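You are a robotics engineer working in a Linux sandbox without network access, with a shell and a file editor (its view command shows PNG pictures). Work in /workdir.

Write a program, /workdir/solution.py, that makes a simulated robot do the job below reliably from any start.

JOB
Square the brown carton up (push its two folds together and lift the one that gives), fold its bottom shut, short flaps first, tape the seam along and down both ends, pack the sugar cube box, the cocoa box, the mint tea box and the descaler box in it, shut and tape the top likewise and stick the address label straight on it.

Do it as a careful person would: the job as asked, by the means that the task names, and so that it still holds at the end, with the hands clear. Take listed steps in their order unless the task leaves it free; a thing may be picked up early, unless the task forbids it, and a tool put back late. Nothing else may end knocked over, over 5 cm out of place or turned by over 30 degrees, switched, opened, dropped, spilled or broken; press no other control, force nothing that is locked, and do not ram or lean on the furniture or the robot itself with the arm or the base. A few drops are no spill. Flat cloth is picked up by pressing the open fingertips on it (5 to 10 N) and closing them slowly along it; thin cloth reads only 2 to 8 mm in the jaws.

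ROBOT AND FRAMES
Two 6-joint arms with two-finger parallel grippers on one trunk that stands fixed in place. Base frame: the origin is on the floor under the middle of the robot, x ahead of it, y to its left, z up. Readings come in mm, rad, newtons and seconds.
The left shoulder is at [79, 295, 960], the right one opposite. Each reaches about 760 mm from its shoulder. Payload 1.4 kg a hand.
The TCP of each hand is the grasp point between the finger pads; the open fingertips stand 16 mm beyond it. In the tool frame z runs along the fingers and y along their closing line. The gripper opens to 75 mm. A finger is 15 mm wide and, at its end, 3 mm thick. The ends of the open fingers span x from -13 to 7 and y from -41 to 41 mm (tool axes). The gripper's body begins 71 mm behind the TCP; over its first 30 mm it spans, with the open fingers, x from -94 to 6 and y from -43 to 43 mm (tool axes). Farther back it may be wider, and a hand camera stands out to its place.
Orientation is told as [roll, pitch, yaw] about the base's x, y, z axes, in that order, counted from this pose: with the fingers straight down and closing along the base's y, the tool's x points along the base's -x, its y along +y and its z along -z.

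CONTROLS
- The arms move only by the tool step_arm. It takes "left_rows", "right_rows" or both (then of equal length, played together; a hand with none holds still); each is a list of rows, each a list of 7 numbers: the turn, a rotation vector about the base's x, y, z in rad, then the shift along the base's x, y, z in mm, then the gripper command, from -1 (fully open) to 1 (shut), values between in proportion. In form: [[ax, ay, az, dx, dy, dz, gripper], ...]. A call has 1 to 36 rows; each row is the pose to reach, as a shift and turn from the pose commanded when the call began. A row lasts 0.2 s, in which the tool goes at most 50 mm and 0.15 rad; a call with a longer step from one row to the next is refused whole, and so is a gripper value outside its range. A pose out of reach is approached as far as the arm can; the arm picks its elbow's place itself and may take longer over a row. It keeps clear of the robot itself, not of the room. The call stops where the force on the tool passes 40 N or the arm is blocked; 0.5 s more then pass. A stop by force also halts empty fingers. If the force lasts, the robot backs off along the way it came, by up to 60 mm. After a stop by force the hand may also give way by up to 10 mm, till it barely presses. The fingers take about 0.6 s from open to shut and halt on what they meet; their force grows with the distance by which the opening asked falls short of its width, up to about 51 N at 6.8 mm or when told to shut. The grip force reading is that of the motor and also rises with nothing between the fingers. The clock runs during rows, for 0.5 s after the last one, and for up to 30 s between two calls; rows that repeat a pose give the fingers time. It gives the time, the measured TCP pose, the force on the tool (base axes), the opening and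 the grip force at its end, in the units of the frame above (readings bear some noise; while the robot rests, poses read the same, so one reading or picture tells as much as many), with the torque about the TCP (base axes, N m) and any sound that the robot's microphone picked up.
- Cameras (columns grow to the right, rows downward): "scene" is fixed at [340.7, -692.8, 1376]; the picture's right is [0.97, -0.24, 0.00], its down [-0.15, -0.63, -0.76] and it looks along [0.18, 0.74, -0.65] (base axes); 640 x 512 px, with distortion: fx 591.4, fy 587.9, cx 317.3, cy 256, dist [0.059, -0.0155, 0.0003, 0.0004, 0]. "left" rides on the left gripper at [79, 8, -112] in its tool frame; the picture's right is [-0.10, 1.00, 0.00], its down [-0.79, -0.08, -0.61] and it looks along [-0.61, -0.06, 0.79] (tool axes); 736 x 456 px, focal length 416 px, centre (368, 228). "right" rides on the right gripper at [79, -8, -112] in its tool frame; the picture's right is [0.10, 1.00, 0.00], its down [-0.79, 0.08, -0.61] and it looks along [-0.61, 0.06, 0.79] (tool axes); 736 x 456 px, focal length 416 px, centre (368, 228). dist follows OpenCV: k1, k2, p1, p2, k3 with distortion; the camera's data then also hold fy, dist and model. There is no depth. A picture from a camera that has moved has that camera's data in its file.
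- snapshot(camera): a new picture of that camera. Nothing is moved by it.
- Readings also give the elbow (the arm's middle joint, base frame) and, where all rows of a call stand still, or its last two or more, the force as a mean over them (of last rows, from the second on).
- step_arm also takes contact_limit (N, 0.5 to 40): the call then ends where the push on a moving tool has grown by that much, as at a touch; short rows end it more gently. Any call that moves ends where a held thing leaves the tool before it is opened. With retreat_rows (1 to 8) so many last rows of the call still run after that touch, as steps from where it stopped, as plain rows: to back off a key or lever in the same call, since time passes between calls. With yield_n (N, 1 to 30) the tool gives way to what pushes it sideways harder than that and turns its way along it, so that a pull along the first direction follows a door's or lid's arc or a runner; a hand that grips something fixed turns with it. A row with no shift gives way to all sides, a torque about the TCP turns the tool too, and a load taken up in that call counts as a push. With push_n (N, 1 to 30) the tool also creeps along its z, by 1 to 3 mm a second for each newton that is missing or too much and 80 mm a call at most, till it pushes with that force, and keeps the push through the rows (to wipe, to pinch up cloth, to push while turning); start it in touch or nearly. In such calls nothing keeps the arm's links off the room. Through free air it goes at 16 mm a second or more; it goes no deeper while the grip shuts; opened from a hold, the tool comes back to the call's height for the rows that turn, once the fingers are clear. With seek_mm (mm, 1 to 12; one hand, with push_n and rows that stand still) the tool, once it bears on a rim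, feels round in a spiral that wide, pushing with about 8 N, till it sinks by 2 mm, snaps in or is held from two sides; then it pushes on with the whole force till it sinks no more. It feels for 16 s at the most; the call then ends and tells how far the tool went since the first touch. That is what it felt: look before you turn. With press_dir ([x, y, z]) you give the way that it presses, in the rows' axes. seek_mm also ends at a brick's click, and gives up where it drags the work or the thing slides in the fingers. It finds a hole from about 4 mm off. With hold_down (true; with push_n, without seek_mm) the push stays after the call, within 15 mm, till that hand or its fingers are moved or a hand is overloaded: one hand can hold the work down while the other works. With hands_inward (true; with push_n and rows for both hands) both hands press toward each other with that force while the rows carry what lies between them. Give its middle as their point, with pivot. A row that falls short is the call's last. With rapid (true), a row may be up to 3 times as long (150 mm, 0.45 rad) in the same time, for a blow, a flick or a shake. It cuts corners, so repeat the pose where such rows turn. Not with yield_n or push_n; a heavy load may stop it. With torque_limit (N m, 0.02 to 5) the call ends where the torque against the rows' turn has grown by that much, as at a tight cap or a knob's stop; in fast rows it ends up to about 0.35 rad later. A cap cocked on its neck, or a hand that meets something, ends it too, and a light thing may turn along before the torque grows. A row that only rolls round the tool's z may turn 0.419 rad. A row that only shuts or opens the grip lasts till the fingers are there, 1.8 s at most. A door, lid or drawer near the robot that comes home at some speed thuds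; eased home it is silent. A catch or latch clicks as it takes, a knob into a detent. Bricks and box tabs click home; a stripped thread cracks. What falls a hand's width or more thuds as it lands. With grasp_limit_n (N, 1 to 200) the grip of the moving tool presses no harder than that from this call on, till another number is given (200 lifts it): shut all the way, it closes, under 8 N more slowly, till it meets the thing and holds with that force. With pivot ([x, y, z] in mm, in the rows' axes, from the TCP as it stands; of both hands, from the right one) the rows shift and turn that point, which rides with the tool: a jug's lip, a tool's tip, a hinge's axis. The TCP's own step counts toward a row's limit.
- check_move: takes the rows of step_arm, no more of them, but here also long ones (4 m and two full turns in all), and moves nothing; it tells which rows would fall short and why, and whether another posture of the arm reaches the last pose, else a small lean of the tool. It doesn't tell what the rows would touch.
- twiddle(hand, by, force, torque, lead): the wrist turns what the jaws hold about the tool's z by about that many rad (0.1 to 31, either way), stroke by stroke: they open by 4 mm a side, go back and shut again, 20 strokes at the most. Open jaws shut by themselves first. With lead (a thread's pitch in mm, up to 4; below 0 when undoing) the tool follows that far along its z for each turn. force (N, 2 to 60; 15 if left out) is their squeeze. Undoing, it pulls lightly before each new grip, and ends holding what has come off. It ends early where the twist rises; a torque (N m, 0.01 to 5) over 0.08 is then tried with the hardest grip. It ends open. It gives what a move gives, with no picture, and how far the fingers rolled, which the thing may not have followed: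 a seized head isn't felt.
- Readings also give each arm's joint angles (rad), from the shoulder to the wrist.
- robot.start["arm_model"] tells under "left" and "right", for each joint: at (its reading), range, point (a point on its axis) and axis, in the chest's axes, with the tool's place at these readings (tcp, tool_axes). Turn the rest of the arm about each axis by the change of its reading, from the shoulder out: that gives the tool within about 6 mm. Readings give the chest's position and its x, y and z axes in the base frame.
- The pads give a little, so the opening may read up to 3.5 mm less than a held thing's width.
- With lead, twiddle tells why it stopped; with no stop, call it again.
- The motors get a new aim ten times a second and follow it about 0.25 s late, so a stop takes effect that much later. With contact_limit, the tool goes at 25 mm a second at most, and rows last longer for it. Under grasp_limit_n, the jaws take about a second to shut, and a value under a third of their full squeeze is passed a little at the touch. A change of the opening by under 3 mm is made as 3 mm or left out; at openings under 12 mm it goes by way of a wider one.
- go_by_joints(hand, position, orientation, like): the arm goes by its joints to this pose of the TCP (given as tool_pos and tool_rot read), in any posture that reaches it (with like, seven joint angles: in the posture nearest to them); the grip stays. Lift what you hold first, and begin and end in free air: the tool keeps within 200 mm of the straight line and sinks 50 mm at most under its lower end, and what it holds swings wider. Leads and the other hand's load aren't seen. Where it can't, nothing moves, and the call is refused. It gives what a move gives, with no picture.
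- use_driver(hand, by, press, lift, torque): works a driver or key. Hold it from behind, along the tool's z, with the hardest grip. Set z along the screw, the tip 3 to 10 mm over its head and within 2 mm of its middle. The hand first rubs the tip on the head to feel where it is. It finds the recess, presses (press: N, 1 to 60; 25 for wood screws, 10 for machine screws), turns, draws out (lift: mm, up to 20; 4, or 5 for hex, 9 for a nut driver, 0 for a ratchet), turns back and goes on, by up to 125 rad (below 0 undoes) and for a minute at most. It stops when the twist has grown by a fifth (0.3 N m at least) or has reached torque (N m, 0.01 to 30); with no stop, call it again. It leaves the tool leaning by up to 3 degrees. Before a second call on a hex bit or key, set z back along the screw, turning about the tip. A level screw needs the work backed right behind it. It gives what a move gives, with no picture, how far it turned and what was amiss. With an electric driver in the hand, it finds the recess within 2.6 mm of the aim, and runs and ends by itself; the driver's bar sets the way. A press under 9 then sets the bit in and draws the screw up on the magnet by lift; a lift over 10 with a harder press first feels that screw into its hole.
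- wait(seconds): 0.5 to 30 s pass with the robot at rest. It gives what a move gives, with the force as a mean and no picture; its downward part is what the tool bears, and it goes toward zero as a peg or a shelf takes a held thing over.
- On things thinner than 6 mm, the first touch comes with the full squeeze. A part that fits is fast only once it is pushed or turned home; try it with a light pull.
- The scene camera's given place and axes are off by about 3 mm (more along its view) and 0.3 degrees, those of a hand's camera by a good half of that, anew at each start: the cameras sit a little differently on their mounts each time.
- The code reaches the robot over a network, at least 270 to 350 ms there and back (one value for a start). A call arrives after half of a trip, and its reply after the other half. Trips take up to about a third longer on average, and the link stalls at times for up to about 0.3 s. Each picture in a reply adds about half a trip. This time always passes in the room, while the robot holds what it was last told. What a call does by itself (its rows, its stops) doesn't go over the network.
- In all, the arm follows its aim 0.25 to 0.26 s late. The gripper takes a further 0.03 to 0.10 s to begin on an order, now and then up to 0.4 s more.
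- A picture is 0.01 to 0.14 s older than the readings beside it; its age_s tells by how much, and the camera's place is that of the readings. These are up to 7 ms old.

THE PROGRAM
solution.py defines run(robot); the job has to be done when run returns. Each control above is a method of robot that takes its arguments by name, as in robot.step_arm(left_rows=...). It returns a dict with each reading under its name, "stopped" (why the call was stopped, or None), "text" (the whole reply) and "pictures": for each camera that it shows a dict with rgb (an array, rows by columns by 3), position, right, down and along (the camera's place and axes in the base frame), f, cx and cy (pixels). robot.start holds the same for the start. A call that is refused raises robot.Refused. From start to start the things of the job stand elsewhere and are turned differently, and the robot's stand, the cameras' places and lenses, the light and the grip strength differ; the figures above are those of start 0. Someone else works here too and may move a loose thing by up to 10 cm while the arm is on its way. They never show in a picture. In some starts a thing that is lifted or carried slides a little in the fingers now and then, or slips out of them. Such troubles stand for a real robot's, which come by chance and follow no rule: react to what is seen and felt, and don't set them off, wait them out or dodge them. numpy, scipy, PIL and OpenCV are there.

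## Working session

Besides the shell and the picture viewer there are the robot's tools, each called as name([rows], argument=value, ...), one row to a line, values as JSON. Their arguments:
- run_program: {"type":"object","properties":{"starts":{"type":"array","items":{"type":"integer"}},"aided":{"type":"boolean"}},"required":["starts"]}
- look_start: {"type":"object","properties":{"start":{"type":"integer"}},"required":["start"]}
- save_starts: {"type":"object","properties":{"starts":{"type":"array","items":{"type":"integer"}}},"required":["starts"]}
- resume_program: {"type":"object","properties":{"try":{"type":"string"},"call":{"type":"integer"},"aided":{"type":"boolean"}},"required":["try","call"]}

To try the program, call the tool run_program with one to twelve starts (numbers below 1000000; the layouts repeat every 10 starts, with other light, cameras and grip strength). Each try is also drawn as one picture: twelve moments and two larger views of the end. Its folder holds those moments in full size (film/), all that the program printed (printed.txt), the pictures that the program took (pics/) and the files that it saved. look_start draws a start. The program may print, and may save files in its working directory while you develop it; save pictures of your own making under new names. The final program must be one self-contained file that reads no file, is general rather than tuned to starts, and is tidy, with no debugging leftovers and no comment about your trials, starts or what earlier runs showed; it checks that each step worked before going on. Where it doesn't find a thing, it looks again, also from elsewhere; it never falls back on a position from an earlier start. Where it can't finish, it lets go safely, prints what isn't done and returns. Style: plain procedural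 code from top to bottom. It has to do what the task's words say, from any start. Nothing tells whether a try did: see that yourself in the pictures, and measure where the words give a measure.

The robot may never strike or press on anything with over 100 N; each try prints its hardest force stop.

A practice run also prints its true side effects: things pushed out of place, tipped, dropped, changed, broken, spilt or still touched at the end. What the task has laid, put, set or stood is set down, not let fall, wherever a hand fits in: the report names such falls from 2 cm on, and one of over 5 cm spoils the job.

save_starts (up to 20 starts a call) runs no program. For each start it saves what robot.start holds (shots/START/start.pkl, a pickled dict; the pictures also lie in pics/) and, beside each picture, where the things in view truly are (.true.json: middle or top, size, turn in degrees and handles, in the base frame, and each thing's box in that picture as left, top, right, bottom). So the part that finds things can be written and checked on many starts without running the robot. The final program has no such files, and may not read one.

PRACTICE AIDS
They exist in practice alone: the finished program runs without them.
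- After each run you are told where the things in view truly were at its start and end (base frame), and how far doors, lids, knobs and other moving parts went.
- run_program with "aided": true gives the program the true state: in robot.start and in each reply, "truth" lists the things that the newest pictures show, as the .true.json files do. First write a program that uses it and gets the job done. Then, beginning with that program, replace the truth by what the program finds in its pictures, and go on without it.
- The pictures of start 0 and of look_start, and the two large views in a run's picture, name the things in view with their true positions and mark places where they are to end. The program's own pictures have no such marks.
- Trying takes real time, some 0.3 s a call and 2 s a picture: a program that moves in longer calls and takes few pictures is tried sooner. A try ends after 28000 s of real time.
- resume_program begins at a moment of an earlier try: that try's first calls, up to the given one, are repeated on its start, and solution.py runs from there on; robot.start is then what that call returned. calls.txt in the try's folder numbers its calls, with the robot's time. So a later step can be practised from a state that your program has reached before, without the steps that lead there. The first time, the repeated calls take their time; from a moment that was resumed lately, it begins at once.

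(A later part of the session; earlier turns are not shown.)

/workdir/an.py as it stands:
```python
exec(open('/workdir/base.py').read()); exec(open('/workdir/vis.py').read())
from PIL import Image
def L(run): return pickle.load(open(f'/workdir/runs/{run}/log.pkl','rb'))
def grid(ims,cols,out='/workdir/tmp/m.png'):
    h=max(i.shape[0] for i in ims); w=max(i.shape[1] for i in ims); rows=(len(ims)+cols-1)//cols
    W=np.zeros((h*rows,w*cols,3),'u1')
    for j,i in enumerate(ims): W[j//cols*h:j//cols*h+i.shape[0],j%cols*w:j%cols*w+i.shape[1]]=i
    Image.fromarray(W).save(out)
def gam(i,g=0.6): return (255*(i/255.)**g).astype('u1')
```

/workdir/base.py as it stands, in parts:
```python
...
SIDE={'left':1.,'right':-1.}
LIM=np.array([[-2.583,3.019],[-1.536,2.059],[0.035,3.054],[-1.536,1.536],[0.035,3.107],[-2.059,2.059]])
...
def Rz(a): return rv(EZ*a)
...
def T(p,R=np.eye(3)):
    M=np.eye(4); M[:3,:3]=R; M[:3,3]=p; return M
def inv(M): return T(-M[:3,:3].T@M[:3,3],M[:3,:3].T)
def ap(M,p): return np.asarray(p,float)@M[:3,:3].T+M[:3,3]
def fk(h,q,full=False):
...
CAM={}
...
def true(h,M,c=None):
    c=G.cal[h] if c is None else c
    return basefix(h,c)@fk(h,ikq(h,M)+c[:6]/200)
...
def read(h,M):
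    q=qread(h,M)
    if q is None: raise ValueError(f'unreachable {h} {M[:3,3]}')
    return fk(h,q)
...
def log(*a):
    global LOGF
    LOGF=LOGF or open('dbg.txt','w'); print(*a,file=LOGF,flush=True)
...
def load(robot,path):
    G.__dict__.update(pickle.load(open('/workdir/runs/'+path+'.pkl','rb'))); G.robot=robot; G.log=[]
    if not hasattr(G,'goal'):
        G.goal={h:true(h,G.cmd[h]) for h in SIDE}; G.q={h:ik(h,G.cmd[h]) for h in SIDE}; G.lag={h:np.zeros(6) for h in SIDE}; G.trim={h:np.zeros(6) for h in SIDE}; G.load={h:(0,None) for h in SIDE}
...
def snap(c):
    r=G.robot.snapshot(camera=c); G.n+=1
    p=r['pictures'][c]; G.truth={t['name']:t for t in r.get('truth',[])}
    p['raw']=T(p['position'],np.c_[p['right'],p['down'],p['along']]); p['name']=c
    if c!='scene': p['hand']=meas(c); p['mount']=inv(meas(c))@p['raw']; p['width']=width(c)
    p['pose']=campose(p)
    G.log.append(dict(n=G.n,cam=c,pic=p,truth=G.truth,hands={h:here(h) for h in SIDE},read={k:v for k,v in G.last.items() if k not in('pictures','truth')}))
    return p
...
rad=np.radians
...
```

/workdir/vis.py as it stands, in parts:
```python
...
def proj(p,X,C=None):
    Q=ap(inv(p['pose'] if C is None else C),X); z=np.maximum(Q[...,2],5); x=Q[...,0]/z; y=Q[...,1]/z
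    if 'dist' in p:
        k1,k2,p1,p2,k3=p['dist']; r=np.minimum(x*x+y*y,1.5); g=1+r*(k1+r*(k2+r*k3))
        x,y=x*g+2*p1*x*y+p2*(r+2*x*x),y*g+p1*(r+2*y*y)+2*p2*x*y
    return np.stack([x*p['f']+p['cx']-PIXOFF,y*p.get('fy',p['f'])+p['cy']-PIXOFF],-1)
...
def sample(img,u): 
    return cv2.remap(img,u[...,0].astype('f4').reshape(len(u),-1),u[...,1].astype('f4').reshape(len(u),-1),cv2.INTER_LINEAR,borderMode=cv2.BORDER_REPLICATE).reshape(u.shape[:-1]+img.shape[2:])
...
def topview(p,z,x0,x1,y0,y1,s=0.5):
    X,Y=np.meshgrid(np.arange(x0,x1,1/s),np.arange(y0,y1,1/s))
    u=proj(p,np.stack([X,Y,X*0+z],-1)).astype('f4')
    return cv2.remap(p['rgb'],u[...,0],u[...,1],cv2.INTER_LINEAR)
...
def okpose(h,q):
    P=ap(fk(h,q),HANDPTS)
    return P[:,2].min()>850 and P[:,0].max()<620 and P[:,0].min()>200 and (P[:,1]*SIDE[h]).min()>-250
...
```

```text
truly, parts that move: brown carton back bottom flap turns from 90 (shut) to 0 (open) degrees: 0 at the start, 0 to 0 on the way, 0 at the end; brown carton right bottom flap turns from 90 (shut) to 0 (open) degrees: -0 at the start, -0 to -0 on the way, -0 at the end; brown carton front bottom flap turns from 90 (shut) to 0 (open) degrees: 0 at the start, 0 to 0 on the way, 0 at the end; brown carton left bottom flap turns from 90 (shut) to 0 (open) degrees: 0 at the start, 0 to 0 on the way, 0 at the end; brown carton back wall turns from 90 (shut) to 0 (open) degrees: 178 at the start, 178 to 178 on the way, 178 at the end; brown carton right wall turns from 90 (shut) to 0 (open) degrees: 2 at the start, 2 to 2 on the way, 2 at the end; brown carton left wall turns from 90 (shut) to 0 (open) degrees: 2 at the start, 2 to 2 on the way, 2 at the end; brown carton back top flap turns from 90 (shut) to 0 (open) degrees: 0 at the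 start, 0 to 0 on the way, 0 at the end
Traceback (most recent call last):
  File "solution.py", line 768, in run
    init(robot); calibrate(); G.carton=(G.TC,rad(2.2),np.zeros(8)); snap('scene'); save('cal')
                 ~~~~~~~~~^^
  File "solution.py", line 382, in calibrate
    for k,q in enumerate(calib_views(h,TC,HOMEQ,12)):
                         ~~~~~~~~~~~^^^^^^^^^^^^^^^
  File "solution.py", line 355, in calib_views
    i=max(range(len(cand)),key=lambda i:np.linalg.slogdet(H+cand[i][1])[1]); q,Hi=cand.pop(i); H=H+Hi; pick.append(q)
ValueError: max() iterable argument is empty

start 18: the program crashed; ended at 8 s after 3 calls; force stops 0; side effects: none; picture: runs/080_start18/film.png
truly, at the start (base frame, mm): brown carton middle [417.0, -5.0, 752.0], turned -76.0 degrees; sugar cube box middle [326.0, 263.0, 768.0], turned -11.0 degrees; brown carton inside top [374.0, -16.0, 828.0], turned -76.0 degrees; cocoa box middle [288.0, 351.0, 770.0], turned 13.0 degrees; mint tea box middle [460.0, 238.0, 770.0], turned 13.0 degrees; descaler box middle [415.0, 369.0, 765.0], turned -14.0 degrees; address label middle [554.0, 250.0, 825.0], turned -87.0 degrees; brown carton left bottom flap middle [327.0, 3.0, 758.0], turned to 0.0 degrees (shut 90.0, open 0.0); brown carton front bottom flap middle [331.0, -27.0, 752.0], turned to 0.0 degrees (shut 90.0, open 0.0); brown carton left wall middle [410.0, 24.0, 758.0], turned to 2.0 degrees (shut 90.0, open 0.0); teal t-shirt middle [388.0, 592.0, 799.0], its own corners (two of the hem, then the upper outer ends) [[395.0, 500.0, 758.0], [370.0, 603.0, 757.0], [512.0, 512.0, 767.0], [328.0, 525.0, 756.0]], the middle of its top edge [419.0, 701.0, 759.0], 12% lying open; brown carton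 back bottom flap middle [368.0, -172.0, 761.0], turned to 0.0 degrees (shut 90.0, open 0.0); brown carton left top flap middle [492.0, 45.0, 758.0], turned to 0.0 degrees (shut 90.0, open 0.0); kit crate middle [410.0, 601.0, 792.0], turned 0.0 degrees; brown carton right bottom flap middle [379.0, -200.0, 754.0], turned to -0.0 degrees (shut 90.0, open 0.0); brown carton front top flap middle [503.0, 17.0, 752.0], turned to 0.0 degrees (shut 90.0, open 0.0)
truly, at the end (base frame, mm): brown carton middle [417.0, -5.0, 752.0], turned -76.0 degrees; sugar cube box middle [326.0, 263.0, 768.0], turned -11.0 degrees; brown carton inside top [374.0, -16.0, 828.0], turned -76.0 degrees; cocoa box middle [288.0, 351.0, 770.0], turned 13.0 degrees; mint tea box middle [460.0, 238.0, 770.0], turned 13.0 degrees; descaler box middle [415.0, 369.0, 765.0], turned -14.0 degrees; address label middle [554.0, 250.0, 825.0], turned -87.0 degrees; brown carton back bottom flap middle [368.0, -172.0, 761.0], turned to 0.0 degrees (shut 90.0, open 0.0); brown carton right bottom flap middle [379.0, -200.0, 754.0], turned to -0.0 degrees (shut 90.0, open 0.0); brown carton back wall middle [454.0, -150.0, 761.0], turned to 178.0 degrees (shut 90.0, open 0.0); teal t-shirt middle [388.0, 592.0, 799.0], its own corners (two of the hem, then the upper outer ends) [[395.0, 500.0, 758.0], [370.0, 603.0, 757.0], [512.0, 512.0, 767.0], [328.0, 525.0, 756.0]], the middle of its top edge [419.0, 701.0, 759.0], 12% lying open; brown carton right wall middle [461.0, -180.0, 754.0], turned to 2.0 degrees (shut 90.0, open 0.0); red tape gun middle [433.0, -355.0, 779.0], turned -1.0 degrees; brown carton back top flap middle [540.0, -128.0, 761.0], turned to 0.0 degrees (shut 90.0, open 0.0);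 kit crate middle [410.0, 601.0, 792.0], turned 0.0 degrees; brown carton right top flap middle [544.0, -159.0, 754.0], turned to -0.0 degrees (shut 90.0, open 0.0)
truly, parts that move: brown carton left bottom flap turns from 90 (shut) to 0 (open) degrees: 0 at the start, 0 to 0 on the way, 0 at the end; brown carton front bottom flap turns from 90 (shut) to 0 (open) degrees: 0 at the start, 0 to 0 on the way, 0 at the end; brown carton left wall turns from 90 (shut) to 0 (open) degrees: 2 at the start, 2 to 2 on the way, 2 at the end; brown carton back bottom flap turns from 90 (shut) to 0 (open) degrees: 0 at the start, 0 to 0 on the way, 0 at the end; brown carton left top flap turns from 90 (shut) to 0 (open) degrees: 0 at the start, 0 to 0 on the way, 0 at the end; brown carton right bottom flap turns from 90 (shut) to 0 (open) degrees: -0 at the start, -0 to -0 on the way, -0 at the end; brown carton front top flap turns from 90 (shut) to 0 (open) degrees: 0 at the start, 0 to 0 on the way, 0 at the end; brown carton back wall turns from 90 (shut) to 0 (open) degrees: 178 at the start, 178 to 178 on the way, 178 at the end
Traceback (most recent call last):
  File "solution.py", line 768, in run
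    init(robot); calibrate(); G.carton=(G.TC,rad(2.2),np.zeros(8)); snap('scene'); save('cal')
                 ~~~~~~~~~^^
  File "solution.py", line 382, in calibrate
    for k,q in enumerate(calib_views(h,TC,HOMEQ,12)):
                         ~~~~~~~~~~~^^^^^^^^^^^^^^^
  File "solution.py", line 355, in calib_views
    i=max(range(len(cand)),key=lambda i:np.linalg.slogdet(H+cand[i][1])[1]); q,Hi=cand.pop(i); H=H+Hi; pick.append(q)
ValueError: max() iterable argument is empty

start 19: the program crashed; ended at 8 s after 3 calls; force stops 0; side effects: none; picture: runs/080_start19/film.png
truly, at the start (base frame, mm): brown carton middle [457.0, -44.0, 752.0], turned -97.0 degrees; sugar cube box middle [348.0, 178.0, 768.0], turned -21.0 degrees; brown carton inside top [412.0, -38.0, 828.0], turned -97.0 degrees; cocoa box middle [351.0, 278.0, 770.0], turned 5.0 degrees; mint tea box middle [507.0, 197.0, 770.0], turned -14.0 degrees; descaler box middle [509.0, 302.0, 765.0], turned 36.0 degrees; address label middle [631.0, 236.0, 825.0], turned -85.0 degrees; brown carton front bottom flap middle [368.0, -32.0, 752.0], turned to 0.0 degrees (shut 90.0, open 0.0); brown carton left bottom flap middle [376.0, -3.0, 758.0], turned to 0.0 degrees (shut 90.0, open 0.0); brown carton back bottom flap middle [349.0, -181.0, 761.0], turned to 0.0 degrees (shut 90.0, open 0.0); brown carton right bottom flap middle [349.0, -211.0, 754.0], turned to -0.0 degrees (shut 90.0, open 0.0); brown carton left wall middle [460.0, -14.0, 758.0], turned to 2.0 degrees (shut 90.0, open 0.0); brown carton back wall middle [437.0, -192.0, 761.0], turned to 178.0 degrees (shut 90.0, open 0.0); brown carton right wall middle [433.0, -223.0, 754.0], turned to 2.0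 degrees (shut 90.0, open 0.0); brown carton left top flap middle [545.0, -25.0, 758.0], turned to 0.0 degrees (shut 90.0, open 0.0); brown carton front top flap middle [545.0, -55.0, 752.0], turned to 0.0 degrees (shut 90.0, open 0.0)
truly, at the end (base frame, mm): brown carton middle [457.0, -44.0, 752.0], turned -97.0 degrees; sugar cube box middle [348.0, 178.0, 768.0], turned -21.0 degrees; brown carton inside top [412.0, -38.0, 828.0], turned -97.0 degrees; cocoa box middle [351.0, 278.0, 770.0], turned 5.0 degrees; mint tea box middle [507.0, 197.0, 770.0], turned -14.0 degrees; descaler box middle [509.0, 302.0, 765.0], turned 36.0 degrees; address label middle [631.0, 236.0, 825.0], turned -85.0 degrees; brown carton back bottom flap middle [349.0, -181.0, 761.0], turned to 0.0 degrees (shut 90.0, open 0.0); brown carton back wall middle [437.0, -192.0, 761.0], turned to 178.0 degrees (shut 90.0, open 0.0); brown carton right bottom flap middle [349.0, -211.0, 754.0], turned to -0.0 degrees (shut 90.0, open 0.0); brown carton right wall middle [433.0, -223.0, 754.0], turned to 2.0 degrees (shut 90.0, open 0.0); brown carton back top flap middle [525.0, -204.0, 761.0], turned to 0.0 degrees (shut 90.0, open 0.0); brown carton right top flap middle [517.0, -233.0, 754.0], turned to -0.0 degrees (shut 90.0, open 0.0); teal t-shirt middle [438.0, 542.0, 799.0], its own corners (two of the hem, then the upper outer ends) [[445.0, 450.0, 758.0], [420.0, 553.0, 757.0], [562.0, 462.0, 767.0], [378.0, 475.0, 756.0]], the middle of its top edge [469.0, 651.0, 759.0], 12% lying open; brown carton front bottom flap middle [368.0, -32.0, 752.0], turned to 0.0 degrees (shut 90.0, open 0.0); brown carton left bottom flap middle [376.0, -3.0, 758.0], turned to 0.0 degrees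 (shut 90.0, open 0.0)
truly, parts that move: brown carton front bottom flap turns from 90 (shut) to 0 (open) degrees: 0 at the start, 0 to 0 on the way, 0 at the end; brown carton left bottom flap turns from 90 (shut) to 0 (open) degrees: 0 at the start, 0 to 0 on the way, 0 at the end; brown carton back bottom flap turns from 90 (shut) to 0 (open) degrees: 0 at the start, 0 to 0 on the way, 0 at the end; brown carton right bottom flap turns from 90 (shut) to 0 (open) degrees: -0 at the start, -0 to -0 on the way, -0 at the end; brown carton left wall turns from 90 (shut) to 0 (open) degrees: 2 at the start, 2 to 2 on the way, 2 at the end; brown carton back wall turns from 90 (shut) to 0 (open) degrees: 178 at the start, 178 to 178 on the way, 178 at the end; brown carton right wall turns from 90 (shut) to 0 (open) degrees: 2 at the start, 2 to 2 on the way, 2 at the end; brown carton left top flap turns from 90 (shut) to 0 (open) degrees: 0 at the start, 0 to 0 on the way, 0 at the end
Traceback (most recent call last):
  File "solution.py", line 768, in run
    init(robot); calibrate(); G.carton=(G.TC,rad(2.2),np.zeros(8)); snap('scene'); save('cal')
                 ~~~~~~~~~^^
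  File "solution.py", line 382, in calibrate
    for k,q in enumerate(calib_views(h,TC,HOMEQ,12)):
                         ~~~~~~~~~~~^^^^^^^^^^^^^^^
  File "solution.py", line 355, in calib_views
    i=max(range(len(cand)),key=lambda i:np.linalg.slogdet(H+cand[i][1])[1]); q,Hi=cand.pop(i); H=H+Hi; pick.append(q)
ValueError: max() iterable argument is empty
```

```bash
cd /workdir && cat runs/080_start1[0134]/dbg.txt | cut -c1-250 | grep -v "^#" | head -40; cat > t.py <<'EOF'
exec(open('an.py').read())
for (x,y,a) in ((504,-58,-106),(527,2,-111),(405,-56,-90)):
  TC=T([x,y,750],Rz(rad(a)))
  for h in SIDE:
    rng=np.random.default_rng(1); n=[0,0,0,0]
    P=ap(TC,[(u,w,5) for u,w in [(-105,-120),(-105,0),(-105,120),(75,125),(75,-125),(255,-125),(255,0),(255,125)]])
    for k in range(6000):
        q=rng.uniform(LIM[:,0]+0.15,LIM[:,1]-0.15); q[0]=rng.uniform(-0.3,1.3); q[2]=rng.uniform(0.6,2.6)
        q[3]=rng.uniform(1.9,3.5)-q[1]-q[2]
        if abs(q[3])>1.4: continue
        n[0]+=1
        if not okpose(h,q): continue
        n[1]+=1
        C=fk(h,q)@CAM[h]; X=ap(inv(C),P)
        if X[:,2].min()<80 or X[:,2].mean()>420: continue
        n[2]+=1
        u=X[:,:2]/X[:,2:]*416+[368,228]
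        vis=(u[:,0]>15)&(u[:,0]<720)&(u[:,1]>15)&((u[:,1]<160)|((u[:,1]<340)&(u[:,0]>275)&(u[:,0]<445))|((u[:,1]<270)&(abs(u[:,0]-368)>260)))
        n[3]+=vis.sum()>=5
    print(h,n)
EOF
python3 t.py
```

```text
flat [547.5  98.5 750. ] [  -0.    -0.  -106.4] 0.35175879396984927
adjust rms 11.06 [0. 0. 0. 0. 0. 0. 0. 0. 0. 0. 0. 0. 0. 0. 0. 0. 0. 0.] [ 7.5  3.9  1.1 -3.4 -0.9 -1.  -0.5  5.2 -3.6  0.3  3.6  5.8  0.9 -2.7  4.3 -0.2 -0.5 -0.8] [-0.  -0.7 -1.8  1.2 -0.6 -0.9  5.1  2.2  1.8]
right [np.float64(0.33), np.float64(1.0), 0.0, np.float64(0.2), np.float64(0.04), np.float64(0.2), np.float64(0.29), np.float64(0.42), np.float64(0.91), np.float64(0.2), np.float64(0.28), np.float64(0.43)]
adjust rms 2.7 [0. 0. 0. 0. 0. 0. 0. 0. 0. 0. 0. 0. 0. 0. 0. 0. 0. 0.] [10.2  1.  -2.3 -5.9  6.9  9.  16.5 74.9 -3.  -2.  -1.3  1.1 -0.4 -4.1  0.3  0.2 -0.4 -0.5] [  3.5   3.  -10.6  -5.    1.9  -1.5  62.   -4.4  -0.4]
adjust rms 3.34 [-14.6  -2.3   2.5   0.9  -0.5 -18.5   1.   15.8  -0.7  -1.5  -0.5   9.8   3.8  -5.2  -9.4  -0.7  -2.1   0.9] [ 7.2  1.2 -1.3 -4.   7.   4.  17.2 71.5 -1.8 -1.8 -0.8  0.6  0.3 -1.1 -0.2  0.1  0.3 -0.4] [  4.2   3.1 -10.6  -5.8   2.7  
adjust rms 2.9 [ -3.    0.6  -1.   -4.6  -9.6 -13.3   2.1  14.3  -0.6  -0.5   0.7   1.    0.   -1.5  -2.1  -0.1  -0.    0.1] [ 1.6  0.1  0.2 -4.4  7.   2.4  1.7 19.9 -1.2 -1.  -0.2  0.6  0.6 -1.5 -0.5 -0.   0.1  0. ] [  4.7   3.6 -14.3 -12.4   7.8  -
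left [np.float64(0.57), np.float64(0.9), np.float64(0.97), np.float64(0.9), np.float64(0.63), np.float64(0.99), np.float64(0.99), np.float64(0.92), np.float64(0.96), np.float64(0.68), np.float64(0.98)]
adjust rms 2.69 [  0.5  -0.6  13.8 -16.7  -8.9  -6.8   4.9  11.5  -1.4  -0.1  -4.3  -0.2   0.2   0.1 -11.6  -0.8  -0.4  -0.3] [ 2.1  0.1  0.5 -4.1  6.9  1.5 -4.2 12.3 -1.  -0.9 -0.2  0.7  0.8 -1.3 -0.6 -0.1  0.2  0. ] [  5.3   3.5 -13.  -13.7   7.   
flat [506.  -47.5 750. ] [  -0.    -0.  -106.5]
travel right 0 lack 0
right [ 348.9 -387.6  994.3]
   T {'name': 'red tape gun', 'centre': [511.0, -401.0, 779.0], 'size': [307.0, 125.0, 58.0], 'yaw': -6.0, 'tilt': 0, 'foot_top_z': [750.0, 808.0], 'handles': [[416.0, -408.0, 779.0]]}
travel right 0 lack 0
right [ 414.7 -375.6  921. ]
   T {'name': 'red tape gun', 'centre': [511.0, -401.0, 779.0], 'size': [307.0, 125.0, 58.0], 'yaw': -6.0, 'tilt': 0, 'foot_top_z': [750.0, 808.0], 'handles': [[416.0, -408.0, 779.0]]}
travel right 0 lack 0
right [ 517.4 -136.8  990.5]
travel right 0 lack 0
travel left 0 lack 0
left [328.9 251.9 994.3]
   T {'name': 'red tape gun', 'centre': [511.0, -401.0, 779.0], 'size': [307.0, 125.0, 58.0], 'yaw': -6.0, 'tilt': 0, 'foot_top_z': [750.0, 808.0], 'handles': [[416.0, -408.0, 779.0]]}
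travel left 0 lack 0
left [370.8 202.7 894.3]
   T {'name': 'red tape gun', 'centre': [511.0, -401.0, 779.0], 'size': [307.0, 125.0, 58.0], 'yaw': -6.0, 'tilt': 0, 'foot_top_z': [750.0, 808.0], 'handles': [[416.0, -408.0, 779.0]]}
travel left 0 lack 0
left [543.9 227.4 951. ]
   T {'name': 'red tape gun', 'centre': [511.0, -401.0, 779.0], 'size': [307.0, 125.0, 58.0], 'yaw': -6.0, 'tilt': 0, 'foot_top_z': [750.0, 808.0], 'handles': [[416.0, -408.0, 779.0]]}
travel left 0 lack 0
flat [521.2   1.8 750. ] [  -0.    -0.  -110.7] 0.8882978723404256
flat [480.5 -41.  750. ] [ -0.   -0.  -98.6] 0.9375
adjust rms 0.2 [0. 0. 0. 0. 0. 0. 0. 0. 0. 0. 0. 0. 0. 0. 0. 0. 0. 0.] [ 0.4  3.9  0.8  2.6  1.3 -3.5  6.2  0.5  0.2 -0.1  0.8  0.2  0.1  0.2  0.2  0.  -0.  -0.1] [-0.4  0.5 -0.2  0.4 -0.2  0.1 -3.2 -1.   0. ]
adjust rms 0.32 [0. 0. 0. 0. 0. 0. 0. 0. 0. 0. 0. 0. 0. 0. 0. 0. 0. 0.] [-0.3  3.4  1.6  4.   2.  -4.1  7.8  1.6 -0.7 -0.   0.6 -0.1  0.3  0.2 -0.9 -0.  -0.  -0.1] [-0.4  0.8 -1.   0.3 -0.3 -0.1  1.  -0.9  0.3]
adjust rms 0.39 [0. 0. 0. 0. 0. 0. 0. 0. 0. 0. 0. 0. 0. 0. 0. 0. 0. 0.] [-0.4  0.   4.1  5.4  1.2 -4.4 12.2  2.  -2.4 -0.5 -0.4 -0.1  0.7 -0.5 -0.6  0.1  0.  -0.1] [-0.7  1.  -1.5  0.3 -0.4 -0.1  0.6 -1.   0.1]
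right [np.float64(0.99), np.float64(1.0), np.float64(0.98), np.float64(1.0), np.float64(0.92), np.float64(0.81), np.float64(1.0), np.float64(0.98), np.float64(0.97), np.float64(1.0), np.float64(0.98)]
adjust rms 1.19 [0. 0. 0. 0. 0. 0. 0. 0. 0. 0. 0. 0. 0. 0. 0. 0. 0. 0.] [ 0.9  1.4  4.   5.4 -0.9 -1.8 11.5  0.8 -3.4 -2.3 -1.8  0.3 -1.2  0.8 -0.3 -1.1  0.2  0.3] [-0.8  0.6 -0.7  0.4 -0.3  0.1 -1.2  1.  -0.4]
flat [ 10.9 850.5 750. ] [ -0.   -0.  -99.7] 0.0
left [3900, 735, 248, np.int64(1)]
right [3900, 735, 203, np.int64(2)]
left [3900, 735, 241, np.int64(3)]
right [3900, 735, 214, np.int64(4)]
left [3900, 735, 223, np.int64(3)]
right [3900, 735, 176, np.int64(0)]
```

save_starts(starts=[10,11,12,13,14,15,16,17,18,19,20,21,22,23,24,25,26,27,28,29])

```text
shots/10: start.pkl, pics/000_scene.true.json, pics/000_right.true.json, pics/000_left.true.json
shots/11: start.pkl, pics/000_scene.true.json, pics/000_right.true.json, pics/000_left.true.json
shots/12: start.pkl, pics/000_scene.true.json, pics/000_right.true.json, pics/000_left.true.json
shots/13: start.pkl, pics/000_scene.true.json, pics/000_right.true.json, pics/000_left.true.json
shots/14: start.pkl, pics/000_scene.true.json, pics/000_right.true.json, pics/000_left.true.json
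shots/15: start.pkl, pics/000_scene.true.json, pics/000_right.true.json, pics/000_left.true.json
shots/16: start.pkl, pics/000_scene.true.json, pics/000_right.true.json, pics/000_left.true.json
shots/17: start.pkl, pics/000_scene.true.json, pics/000_right.true.json, pics/000_left.true.json
shots/18: start.pkl, pics/000_scene.true.json, pics/000_right.true.json, pics/000_left.true.json
shots/19: start.pkl, pics/000_scene.true.json, pics/000_right.true.json, pics/000_left.true.json
shots/20: start.pkl, pics/000_scene.true.json, pics/000_right.true.json, pics/000_left.true.json
shots/21: start.pkl, pics/000_scene.true.json, pics/000_right.true.json, pics/000_left.true.json
shots/22: start.pkl, pics/000_scene.true.json, pics/000_right.true.json, pics/000_left.true.json
shots/23: start.pkl, pics/000_scene.true.json, pics/000_right.true.json, pics/000_left.true.json
shots/24: start.pkl, pics/000_scene.true.json, pics/000_right.true.json, pics/000_left.true.json
shots/25: start.pkl, pics/000_scene.true.json, pics/000_right.true.json, pics/000_left.true.json
shots/26: start.pkl, pics/000_scene.true.json, pics/000_right.true.json, pics/000_left.true.json
shots/27: start.pkl, pics/000_scene.true.json, pics/000_right.true.json, pics/000_left.true.json
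shots/28: start.pkl, pics/000_scene.true.json, pics/000_right.true.json, pics/000_left.true.json
shots/29: start.pkl, pics/000_scene.true.json, pics/000_right.true.json, pics/000_left.true.json
```

save_starts(starts=[30,31,32,33,34,35,36,37,38,39,40,41,42,43,44,45,46,47,48,49])

```text
shots/30: start.pkl, pics/000_scene.true.json, pics/000_right.true.json, pics/000_left.true.json
shots/31: start.pkl, pics/000_scene.true.json, pics/000_right.true.json, pics/000_left.true.json
shots/32: start.pkl, pics/000_scene.true.json, pics/000_right.true.json, pics/000_left.true.json
shots/33: start.pkl, pics/000_scene.true.json, pics/000_right.true.json, pics/000_left.true.json
shots/34: start.pkl, pics/000_scene.true.json, pics/000_right.true.json, pics/000_left.true.json
shots/35: start.pkl, pics/000_scene.true.json, pics/000_right.true.json, pics/000_left.true.json
shots/36: start.pkl, pics/000_scene.true.json, pics/000_right.true.json, pics/000_left.true.json
shots/37: start.pkl, pics/000_scene.true.json, pics/000_right.true.json, pics/000_left.true.json
shots/38: start.pkl, pics/000_scene.true.json, pics/000_right.true.json, pics/000_left.true.json
shots/39: start.pkl, pics/000_scene.true.json, pics/000_right.true.json, pics/000_left.true.json
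shots/40: start.pkl, pics/000_scene.true.json, pics/000_right.true.json, pics/000_left.true.json
shots/41: start.pkl, pics/000_scene.true.json, pics/000_right.true.json, pics/000_left.true.json
shots/42: start.pkl, pics/000_scene.true.json, pics/000_right.true.json, pics/000_left.true.json
shots/43: start.pkl, pics/000_scene.true.json, pics/000_right.true.json, pics/000_left.true.json
shots/44: start.pkl, pics/000_scene.true.json, pics/000_right.true.json, pics/000_left.true.json
shots/45: start.pkl, pics/000_scene.true.json, pics/000_right.true.json, pics/000_left.true.json
shots/46: start.pkl, pics/000_scene.true.json, pics/000_right.true.json, pics/000_left.true.json
shots/47: start.pkl, pics/000_scene.true.json, pics/000_right.true.json, pics/000_left.true.json
shots/48: start.pkl, pics/000_scene.true.json, pics/000_right.true.json, pics/000_left.true.json
shots/49: start.pkl, pics/000_scene.true.json, pics/000_right.true.json, pics/000_left.true.json
```

```bash
cd /workdir && cat > t.py <<'EOF'
exec(open('an.py').read())
ims=[]
for k in range(10,50):
    s=pickle.load(open(f'shots/{k}/start.pkl','rb')); p=s['pictures']['scene']
    v=cv2.resize(p['rgb'],None,fx=0.28,fy=0.28,interpolation=cv2.INTER_AREA); cv2.putText(v,str(k),(2,12),0,0.45,(255,255,0),1); ims.append(v)
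grid(ims,10)
EOF
python3 t.py
```

```text
(no output)
```

View /workdir/tmp/m.png

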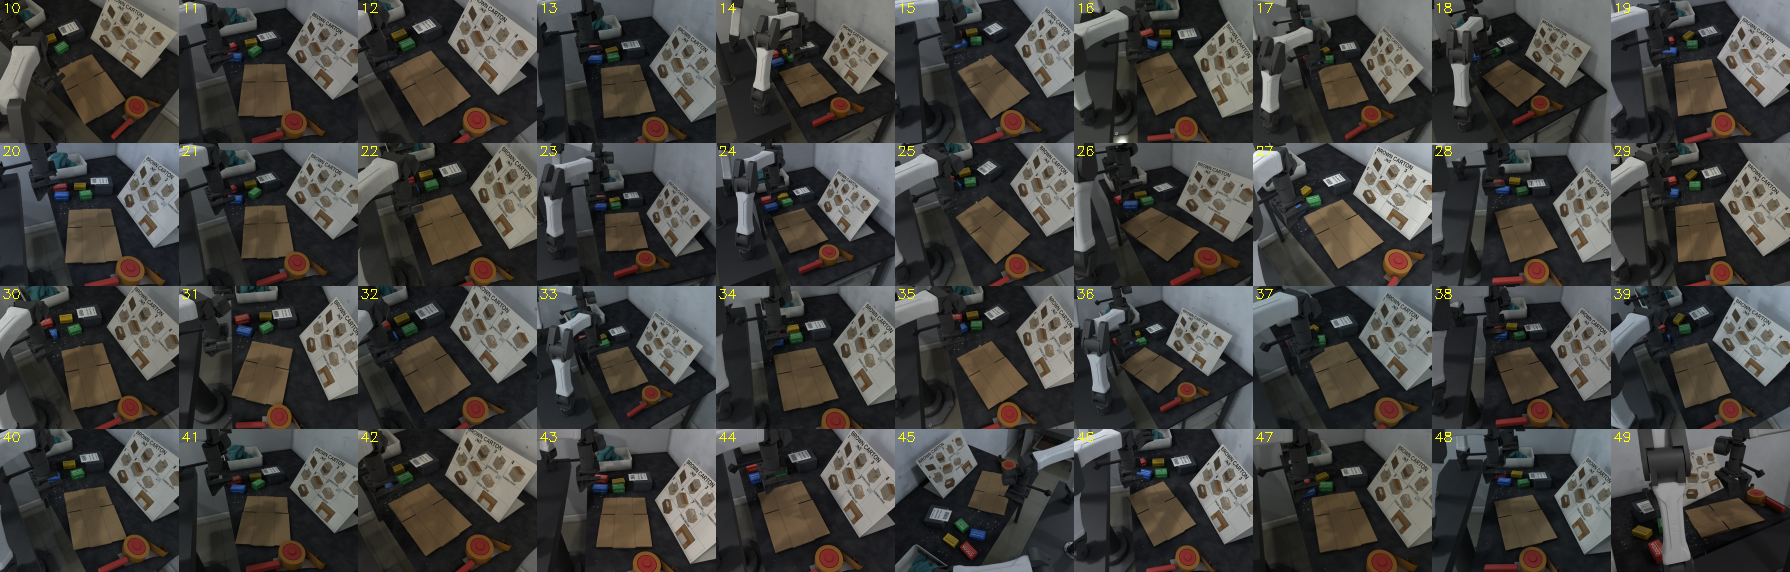

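```bash
cd /workdir && cat >> an.py <<'EOF'
import json
def shot(k,cam='scene'):
    s=pickle.load(open(f'/workdir/shots/{k}/start.pkl','rb')); p=s['pictures'][cam]; p['name']=cam; p['pose']=p['raw']=T(p['position'],np.c_[p['right'],p['down'],p['along']])
    d=json.load(open(f'/workdir/shots/{k}/pics/000_{cam}.true.json')); d=d if isinstance(d,list) else d.get('things',d)
    return p,{t['name']:t for t in d},s
EOF
cat > t.py <<'EOF'
exec(open('an.py').read())
np.set_printoptions(precision=2)
rows=[]
for k in range(50):
    p,t,s=shot(k); im=p['rgb'].astype('f4')
    def col(X):
        u=proj(p,X); ok=(u[:,0]>0)&(u[:,0]<639)&(u[:,1]>0)&(u[:,1]<511)
        c=sample(im,u[ok]) if ok.any() else np.ones((1,3)); return c
    def ch(c): c=np.median(c,0)+1; return np.r_[np.log(c[0]/c[2]),np.log(c[1]**2/c[0]/c[2])/2,c.mean()]
    w=t['brown carton back wall']['centre'] if 'brown carton back wall' in t else t['brown carton']['centre']
    g=np.array([(a,b,0) for a in range(-60,61,10) for b in range(-60,61,10)],float)
    card=ch(col(w+g))
    v=im.reshape(-1,3); br=v.min(1); white=ch(v[br>np.percentile(br,93)])
    dark=ch(col(np.array([w[0]+165,w[1],750])+g*[0.15,1,0]))
    rows.append(np.r_[card,white,dark,card[:2]-white[:2]])
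    print(k,np.round(p['position']).astype(int),p['rgb'].shape[:2],round(p['f']),end=' | ' if k%3<2 else '\n')
rows=np.array(rows); print(); print('card rb,g,I | white | table | card-white'); print(np.percentile(rows,[0,5,50,95,100],axis=0))
EOF
python3 t.py
```

```text
0 [ 341 -693 1376] (512, 640) 591 | 1 [ 325 -593 1451] (512, 640) 576 | 2 [ 197 -557 1466] (512, 640) 658
3 [ 389 -762 1404] (512, 640) 623 | 4 [ 290 -745 1391] (512, 640) 592 | 5 [ -98 -804 2283] (512, 640) 677
6 [ 374 -560 1600] (512, 640) 574 | 7 [ 322 -534 1575] (512, 640) 605 | 8 [ 375 -703 1375] (512, 640) 563
9 [ 409 -644 1524] (512, 640) 591 | 10 [ 195 -406 1602] (512, 640) 593 | 11 [ 292 -617 1477] (512, 640) 612
12 [ 246 -498 1545] (512, 640) 677 | 13 [ 292 -699 1473] (512, 640) 599 | 14 [ -26 -930 1624] (512, 640) 677
15 [ 344 -661 1504] (512, 640) 564 | 16 [ 377 -543 1615] (512, 640) 578 | 17 [ 187 -851 1728] (512, 640) 677
18 [  50 -841 1693] (512, 640) 677 | 19 [ 304 -615 1540] (512, 640) 578 | 20 [ 286 -660 1406] (512, 640) 587
21 [ 287 -570 1463] (512, 640) 580 | 22 [ 285 -482 1569] (512, 640) 654 | 23 [  236 -1000  1649] (512, 640) 677
24 [  70 -968 1623] (512, 640) 677 | 25 [ 318 -574 1578] (512, 640) 581 | 26 [ 131 -698 1373] (512, 640) 605
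27 [ 150 -540 1496] (512, 640) 656 | 28 [ 379 -631 1480] (512, 640) 573 | 29 [ 344 -535 1620] (512, 640) 594
30 [ 266 -512 1628] (512, 640) 639 | 31 [ 461 -494 1576] (512, 640) 599 | 32 [ 290 -447 1599] (512, 640) 674
33 [  91 -851 1770] (512, 640) 677 | 34 [ 273 -675 1482] (512, 640) 635 | 35 [ 380 -591 1578] (512, 640) 575
36 [  61 -873 1713] (512, 640) 677 | 37 [ 233 -580 1503] (512, 640) 643 | 38 [ 345 -656 1445] (512, 640) 562
39 [ 265 -509 1624] (512, 640) 602 | 40 [ 216 -561 1490] (512, 640) 598 | 41 [ 330 -643 1385] (512, 640) 573
42 [ 192 -525 1499] (512, 640) 673 | 43 [ 382 -744 1430] (512, 640) 622 | 44 [ 279 -639 1523] (512, 640) 677
45 [ 155  498 1697] (512, 640) 606 | 46 [ 361 -583 1579] (512, 640) 605 | 47 [ 306 -674 1428] (512, 640) 647
48 [ 410 -688 1400] (512, 640) 574 | 49 [-239  407 1347] (512, 640) 677 | 
card rb,g,I | white | table | card-white
[[  0.36   0.05  55.16  -0.11  -0.   126.    -0.27  -0.04  17.32   0.44   0.04]
 [  0.42   0.05  59.89  -0.08   0.   133.87  -0.21  -0.03  25.25   0.46   0.04]
 [  0.5    0.07  69.85   0.02   0.02 151.33  -0.11  -0.01  30.87   0.48   0.05]
 [  0.61   0.1   85.47   0.1    0.04 175.17   0.04   0.02  36.87   0.53   0.06]
 [  0.63   0.11 101.46   0.13   0.05 204.67   0.05   0.03  46.52   0.55   0.07]]
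```

```bash
cd /workdir && cat > t.py <<'EOF'
exec(open('an.py').read())
Lg=L('080_start12'); ims=[cv2.resize(e['pic']['rgb'],None,fx=0.8,fy=0.8,interpolation=cv2.INTER_AREA) for e in Lg[-6:]]
grid(ims,3)
EOF
python3 t.py
```

```text
(no output)
```

View /workdir/tmp/m.png

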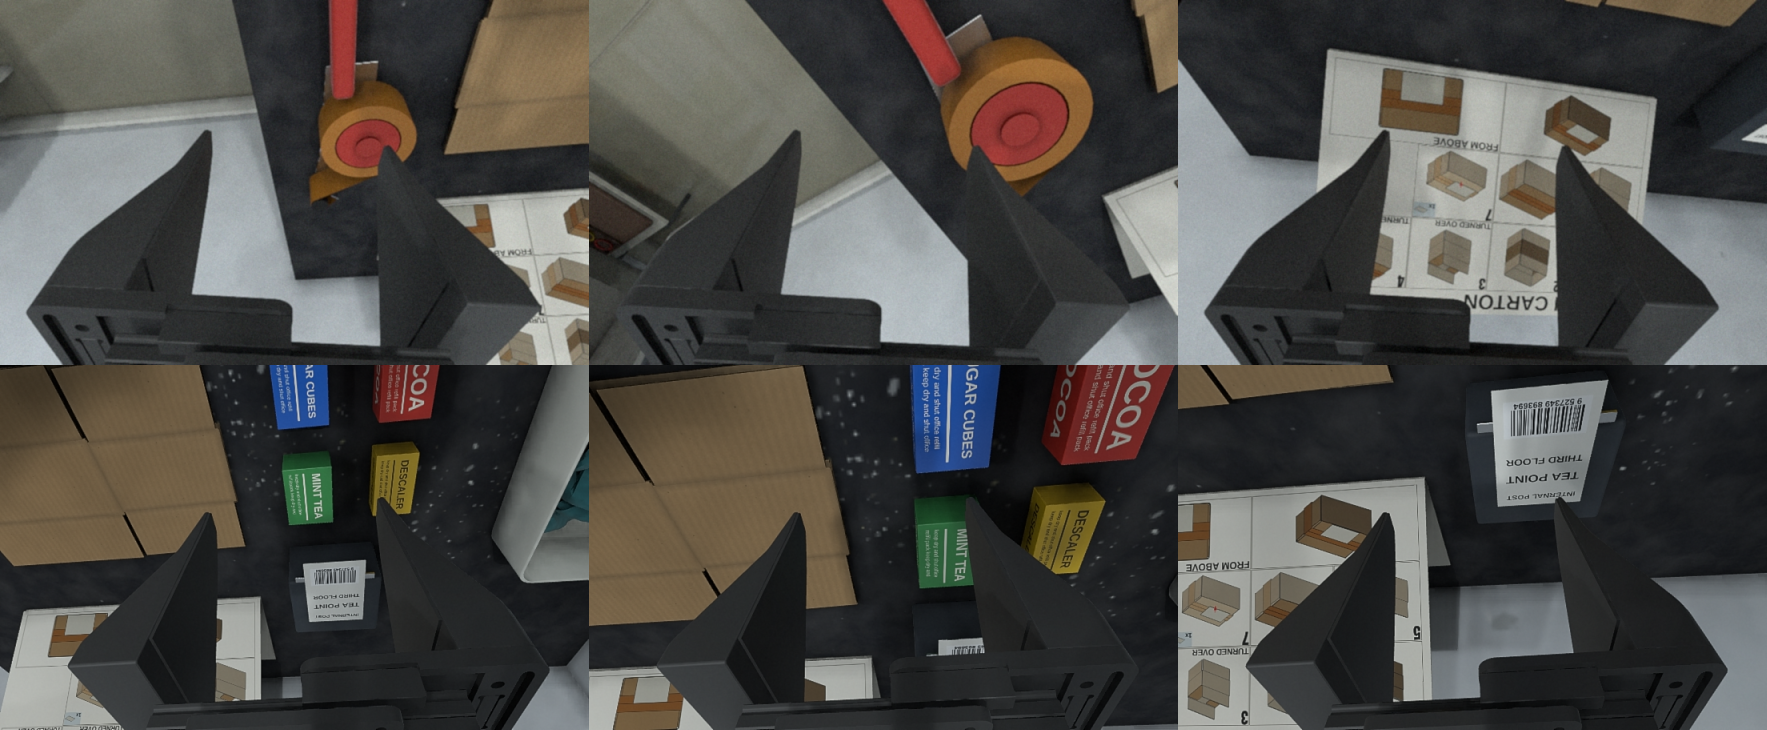

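```bash
cd /workdir && cat > t.py <<'EOF'
exec(open('an.py').read())
np.set_printoptions(precision=2)
Lg=L('080_start12'); P=[e['pic'] for e in Lg[-7:]]
O=np.array([479+141.5,-331-51])
ims=[]
for z in (808,794):
  for p in P[:3]:
    v=topview(p,z,O[0]-320,O[0]+40,O[1]-40,O[1]+140,1.6).copy()
    for x in range(-300,41,50): cv2.line(v,(int((x+320)*1.6),0),(int((x+320)*1.6),300),(0,255,255),1)
    for y in range(0,141,50): cv2.line(v,(0,int((y+40)*1.6)),(600,int((y+40)*1.6)),(0,255,255),1)
    ims.append(v)
grid(ims,3)
# colours
acc={}
for k in range(50):
    p,t,s=shot(k); im=p['rgb'].astype('f4')
    def col(X):
        u=proj(p,X); ok=(u[:,0]>0)&(u[:,0]<639)&(u[:,1]>0)&(u[:,1]<511)
        return sample(im,u[ok]) if ok.any() else np.ones((1,3))
    g=np.array([(a,b,0) for a in range(-60,61,10) for b in range(-60,61,10)],float)
    w=t['brown carton back wall']['centre'] if 'brown carton back wall' in t else t['brown carton']['centre']
    card=np.median(col(w+g),0); gain=np.array([1.25,1.03,0.77])/card
    acc.setdefault('cardraw',[]).append(card/card.mean())
    v=im.reshape(-1,3); br=v.min(1); acc.setdefault('white',[]).append(np.median(v[br>np.percentile(br,93)],0)*gain)
    for n,x in t.items():
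        if 'box' in n:
            c=col(np.array(x['centre'])+[0,0,x['size'][2]/2]+g*0.3)*gain; sat=c.max(1)-c.min(1)
            if np.median(sat)>0.3: acc.setdefault(n,[]).append(np.median(c[sat>=np.median(sat)],0))
for n,a in acc.items(): a=np.array(a); print(n,len(a),np.median(a,0),'norm',*np.percentile(a/a.sum(1,keepdims=True),[5,95],axis=0))
for p in P[:3]:
    im=p['rgb'].astype('f4'); card=np.median(sample(im,proj(p,[(455+a,-200,762) for a in range(-50,50,10)])),0); gain=np.array([1.25,1.03,0.77])/card
    print([np.median(sample(im,proj(p,np.array([[O[0]+x+d,O[1]+y,z] for d in(-2,0,2)]))),0)*gain for x,y,z in ((-220,32,794),(-105,80,808),(-105,105,808))])
EOF
python3 t.py
```

```text
cardraw 50 [1.23 1.03 0.74] norm [0.4  0.34 0.23] [0.43 0.35 0.26]
white 50 [2.25 2.26 2.26] norm [0.33 0.33 0.33] [0.34 0.33 0.34]
sugar cube box 27 [0.6  1.03 1.9 ] norm [0.15 0.28 0.51] [0.19 0.29 0.57]
cocoa box 21 [1.7  0.8  0.76] norm [0.47 0.22 0.21] [0.57 0.27 0.26]
mint tea box 45 [0.69 1.34 0.87] norm [0.22 0.44 0.29] [0.25 0.48 0.31]
descaler box 46 [1.43 1.21 0.47] norm [0.45 0.38 0.13] [0.47 0.4  0.17]
[array([1.38, 0.49, 0.46]), array([1.53, 0.51, 0.48]), array([1.53, 1.  , 0.48])]
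[array([1.43, 0.51, 0.49]), array([1.18, 0.44, 0.42]), array([1.22, 0.83, 0.43])]
[array([1.5 , 0.52, 0.49]), array([1.19, 0.42, 0.41]), array([1.28, 0.86, 0.45])]
```

View /workdir/tmp/m.png

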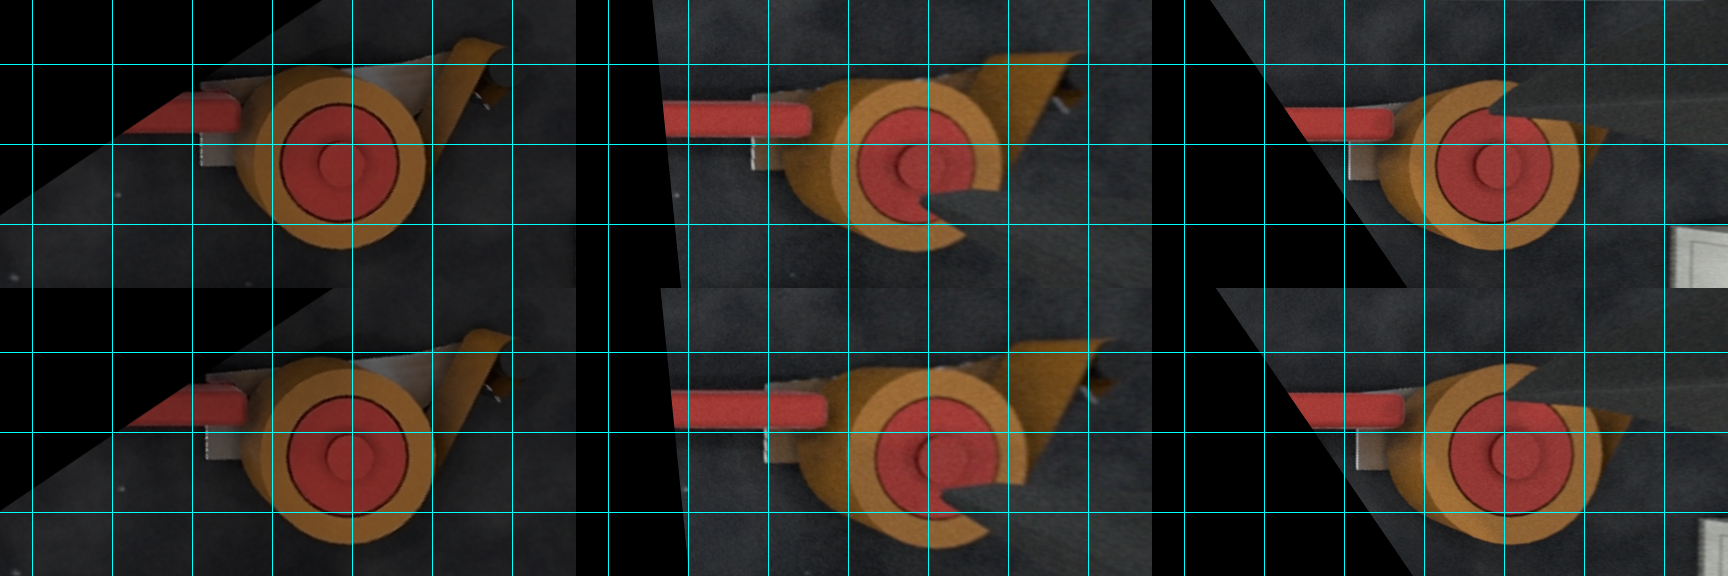

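```bash
cd /workdir && for r in 031 032 040 045 058 066 067 069 070 071 073 075 076; do echo "== $r"; sed -n '/^def run(robot)/,$p' runs/${r}_start2/solution.py | cut -c1-330; done; grep -h "TRUE" runs/031_start2/dbg.txt runs/032_start2/dbg.txt runs/040_start2/dbg.txt runs/045_start2/dbg.txt runs/067_start2/dbg.txt| sed 's/u \[.*skew//' | cut -c1-120 | awk 'NR%2==0' | head -40
```

```text
== 031
def run(robot):
    load(robot,'006_start2/st_cal'); G.carton=(G.TC,rad(2.2),np.zeros(8))
    home(); open_folds(T([495,-35,750],Rz(-np.pi/2))); peek('rest'); save('open')
    if G.carton[1]<0.3: return
    overbend(rad(142)); peek('rest'); save('bent'); wait(20); peek('later')
== 032
def run(robot):
    load(robot,'031_start2/st_open'); peek()
    overbend(rad(142)); peek('rest'); save('bent'); wait(20); peek('later')
== 040
def run(robot):
    load(robot,'032_start2/st_bent'); peek()
    tumble((435,-20),127,78,(-22,42),9); peek('rest'); save('stand')
== 045
def run(robot):
    load(robot,'041_start2/st_short'); peek()
    fold_short(152); save('short'); fold_long(); save('long')
== 058
def run(robot):
    load(robot,'045_start2/st_short')
    roll_flap('right',T([440,-45,876.4],Rz(rad(25))))
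    roll_flap('left',T([495,-75,876.4],Rz(rad(55)))); save('long')
    P=gunpose(); take_gun(NATURAL); lay_gun(P@T([-105.5,59,0],Rz(rad(58)))@T([105.5,-59,0])); take_gun(FLIPPED)
    M=middle(); travel(right=roller(M,-150,10,0)); save('gun')
    hold_flaps(M,45); save('hold')
== 066
def run(robot):
    load(robot,'058_start2/st_long'); M=aim('left'); move(left=shift(M,-M[:3,2]*40)); peek()
    shove(500,-80,145); save('shoved')
    home('left'); P=gunpose(); G.gunhome=P; take_gun(NATURAL); G.gunside=turned_gun(P,rad(58)); lay_gun(G.gunside); peek(); take_gun(FLIPPED); save('gun')
    tape(); save('taped')
    home('left'); travel(right=shift(G.gunside@G.GP,EZ*60)); lay_gun(G.gunside); peek(); save('laid')
    shove(430,-30,90); save('back')
== 067
def run(robot):
    load(robot,'066_start2/st_gun'); tape(); save('taped')
    travel(right=shift(G.gunside@G.GP,EZ*60)); lay_gun(G.gunside); peek(); save('laid')
    shove(500,-30,90); save('back')
    tumble((480,-20),78,127,(-55,15),9); peek(); save('lying')
    shove(500,-50,118); rest('right'); peek(); save('askew')
    stand_up(430,-50); save('upright')
== 069
def run(robot):
    load(robot,'067_start2/st_upright'); splay(); rest('right'); peek(); save('splayed')
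== 070
def run(robot):
    load(robot,'069_start2/st_splayed')
    for n in SLOTS: pack(n); save(n[:4])
== 071
def run(robot):
    load(robot,'070_start2/st_suga'); fold_short(132,30); save('short')
== 073
def run(robot):
    load(robot,'071_start2/st_short'); shove(510,-80,145); save('shoved'); fold_long(); save('long')
== 075
def run(robot):
    load(robot,'074_start2/st_far'); roll_flap(-1); save('long')
    take_gun(FLIPPED); save('gun'); tape(); save('taped')
== 076
def run(robot):
    load(robot,'075_start2/st_taped'); put_gun(G.gunside); peek(); say('gun'); take_gun(NATURAL); lay_gun(G.gunhome); peek(); say('gun'); save('gunback')
    M=middle()
    for h,y,az in (('right',-108,yawof(M[:3,1])),('left',108,yawof(-M[:3,1]))):
        V=viewpoint(h,ap(M,[0,y,15]),az,0.5,230); travel(**{h:V},grips={h:-1}); snap(h); rest(h)
    dump()
   TRUE rest mid [ 489.9 -100.7  792.1]  31 flaps [ 0. -0.  0.  0.  0. -0.  0.  0.] 9 0.6
   TRUE held mid [ 492.5 -108.8  780.5]  2 flaps [-0.  2. -2.  1.  0. -0.  0.  0.] 11 0.6
   TRUE rest mid [456.6 -92.3 757.7]  3 flaps [-0.  1. -1.  0.  0. -0.  0.  0.] 11 0.6
   TRUE  mid [ 489.9 -100.7  792.1]  31 flaps [ 0. -0.  0.  0.  0. -0.  0.  0.] 9 0.6
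   TRUE held mid [493.3  17.1 806.5]  135 flaps [-0. -0.  0.  0.  0. -0.  0.  0.] 11 0.6
   TRUE rest mid [492.  -32.2 828.6]  92 flaps [-0. -0.  0. -0.  0. -0.  0.  0.] 11 0.6
   TRUE  mid [491.9 -32.3 828.5]  92 flaps [-0. -0.  0. -0.  0. -0.  0.  0.] 9 0.6
   TRUE  mid [467.6 -31.4 903.2]  89 flaps [ 0. -0.  0. -0.  0. -0.  0. -0.] 12 0.8
   TRUE  mid [433.4 -24.  903.4]  92 flaps [ 0. -0.  0. -0.  0. -0.  0. -0.] 12 0.8
   TRUE rest mid [430.  -22.5 876.3]  91 flaps [ 0. -0.  0. -0.  1. -0.  0. -0.] 11 0.9
   TRUE held mid [427.8 -25.5 876.4]  90 flaps [  0. 161.   0. 161.   1.  -0.   1.  -0.] 12 0.8
   TRUE held mid [427.2 -28.1 876.5]  92 flaps [11. 97. 15. 97.  1. -0.  1. -0.] 12 0.8
   TRUE held mid [435.7 -28.9 876. ]  92 flaps [22. 97. 37. 97. -5. -0.  7. -0.] 12 0.8
   TRUE held mid [497.9 -82.7 876.3]  87 flaps [90. 97. 90. 97.  1. -0.  1. -0.] 10 0.7
   TRUE  mid [498.2 -84.  876.5]  87 flaps [90. 97. 90. 97.  1. -0.  1. -0.] 7 0.7
   TRUE clamped mid [468.9 -41.6 876.7]  87 flaps [90. 97. 90. 97.  1. -0.  1. -0.] 9 0.8
   TRUE  mid [473.8 -31.5 900. ]  87 flaps [90. 97. 90. 97.  1. -0.  1. -0.] 11 0.9
   TRUE down mid [479.7 -27.6 828.6]  87 flaps [90. 97. 90. 96.  1. -0.  1. -0.] 11 0.6
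   TRUE shoved mid [470.7 -65.4 828.4]  87 flaps [90. 96. 90. 96.  1. -0.  1. -0.] 10 0.7
   TRUE pinch mid [470.5 -65.8 828.9]  87 flaps [90. 96. 90. 96.  0. -0.  1. -0.] 11 0.7
   TRUE  mid [443.6 -51.7 834.4]  87 flaps [90. 96. 90. 96. -2. -0.  1. -0.] 10 0.7
   TRUE stood mid [426.5 -49.3 802.1]  87 flaps [90. 96. 90. 95.  0. -0.  1. -0.] 11 0.4
```

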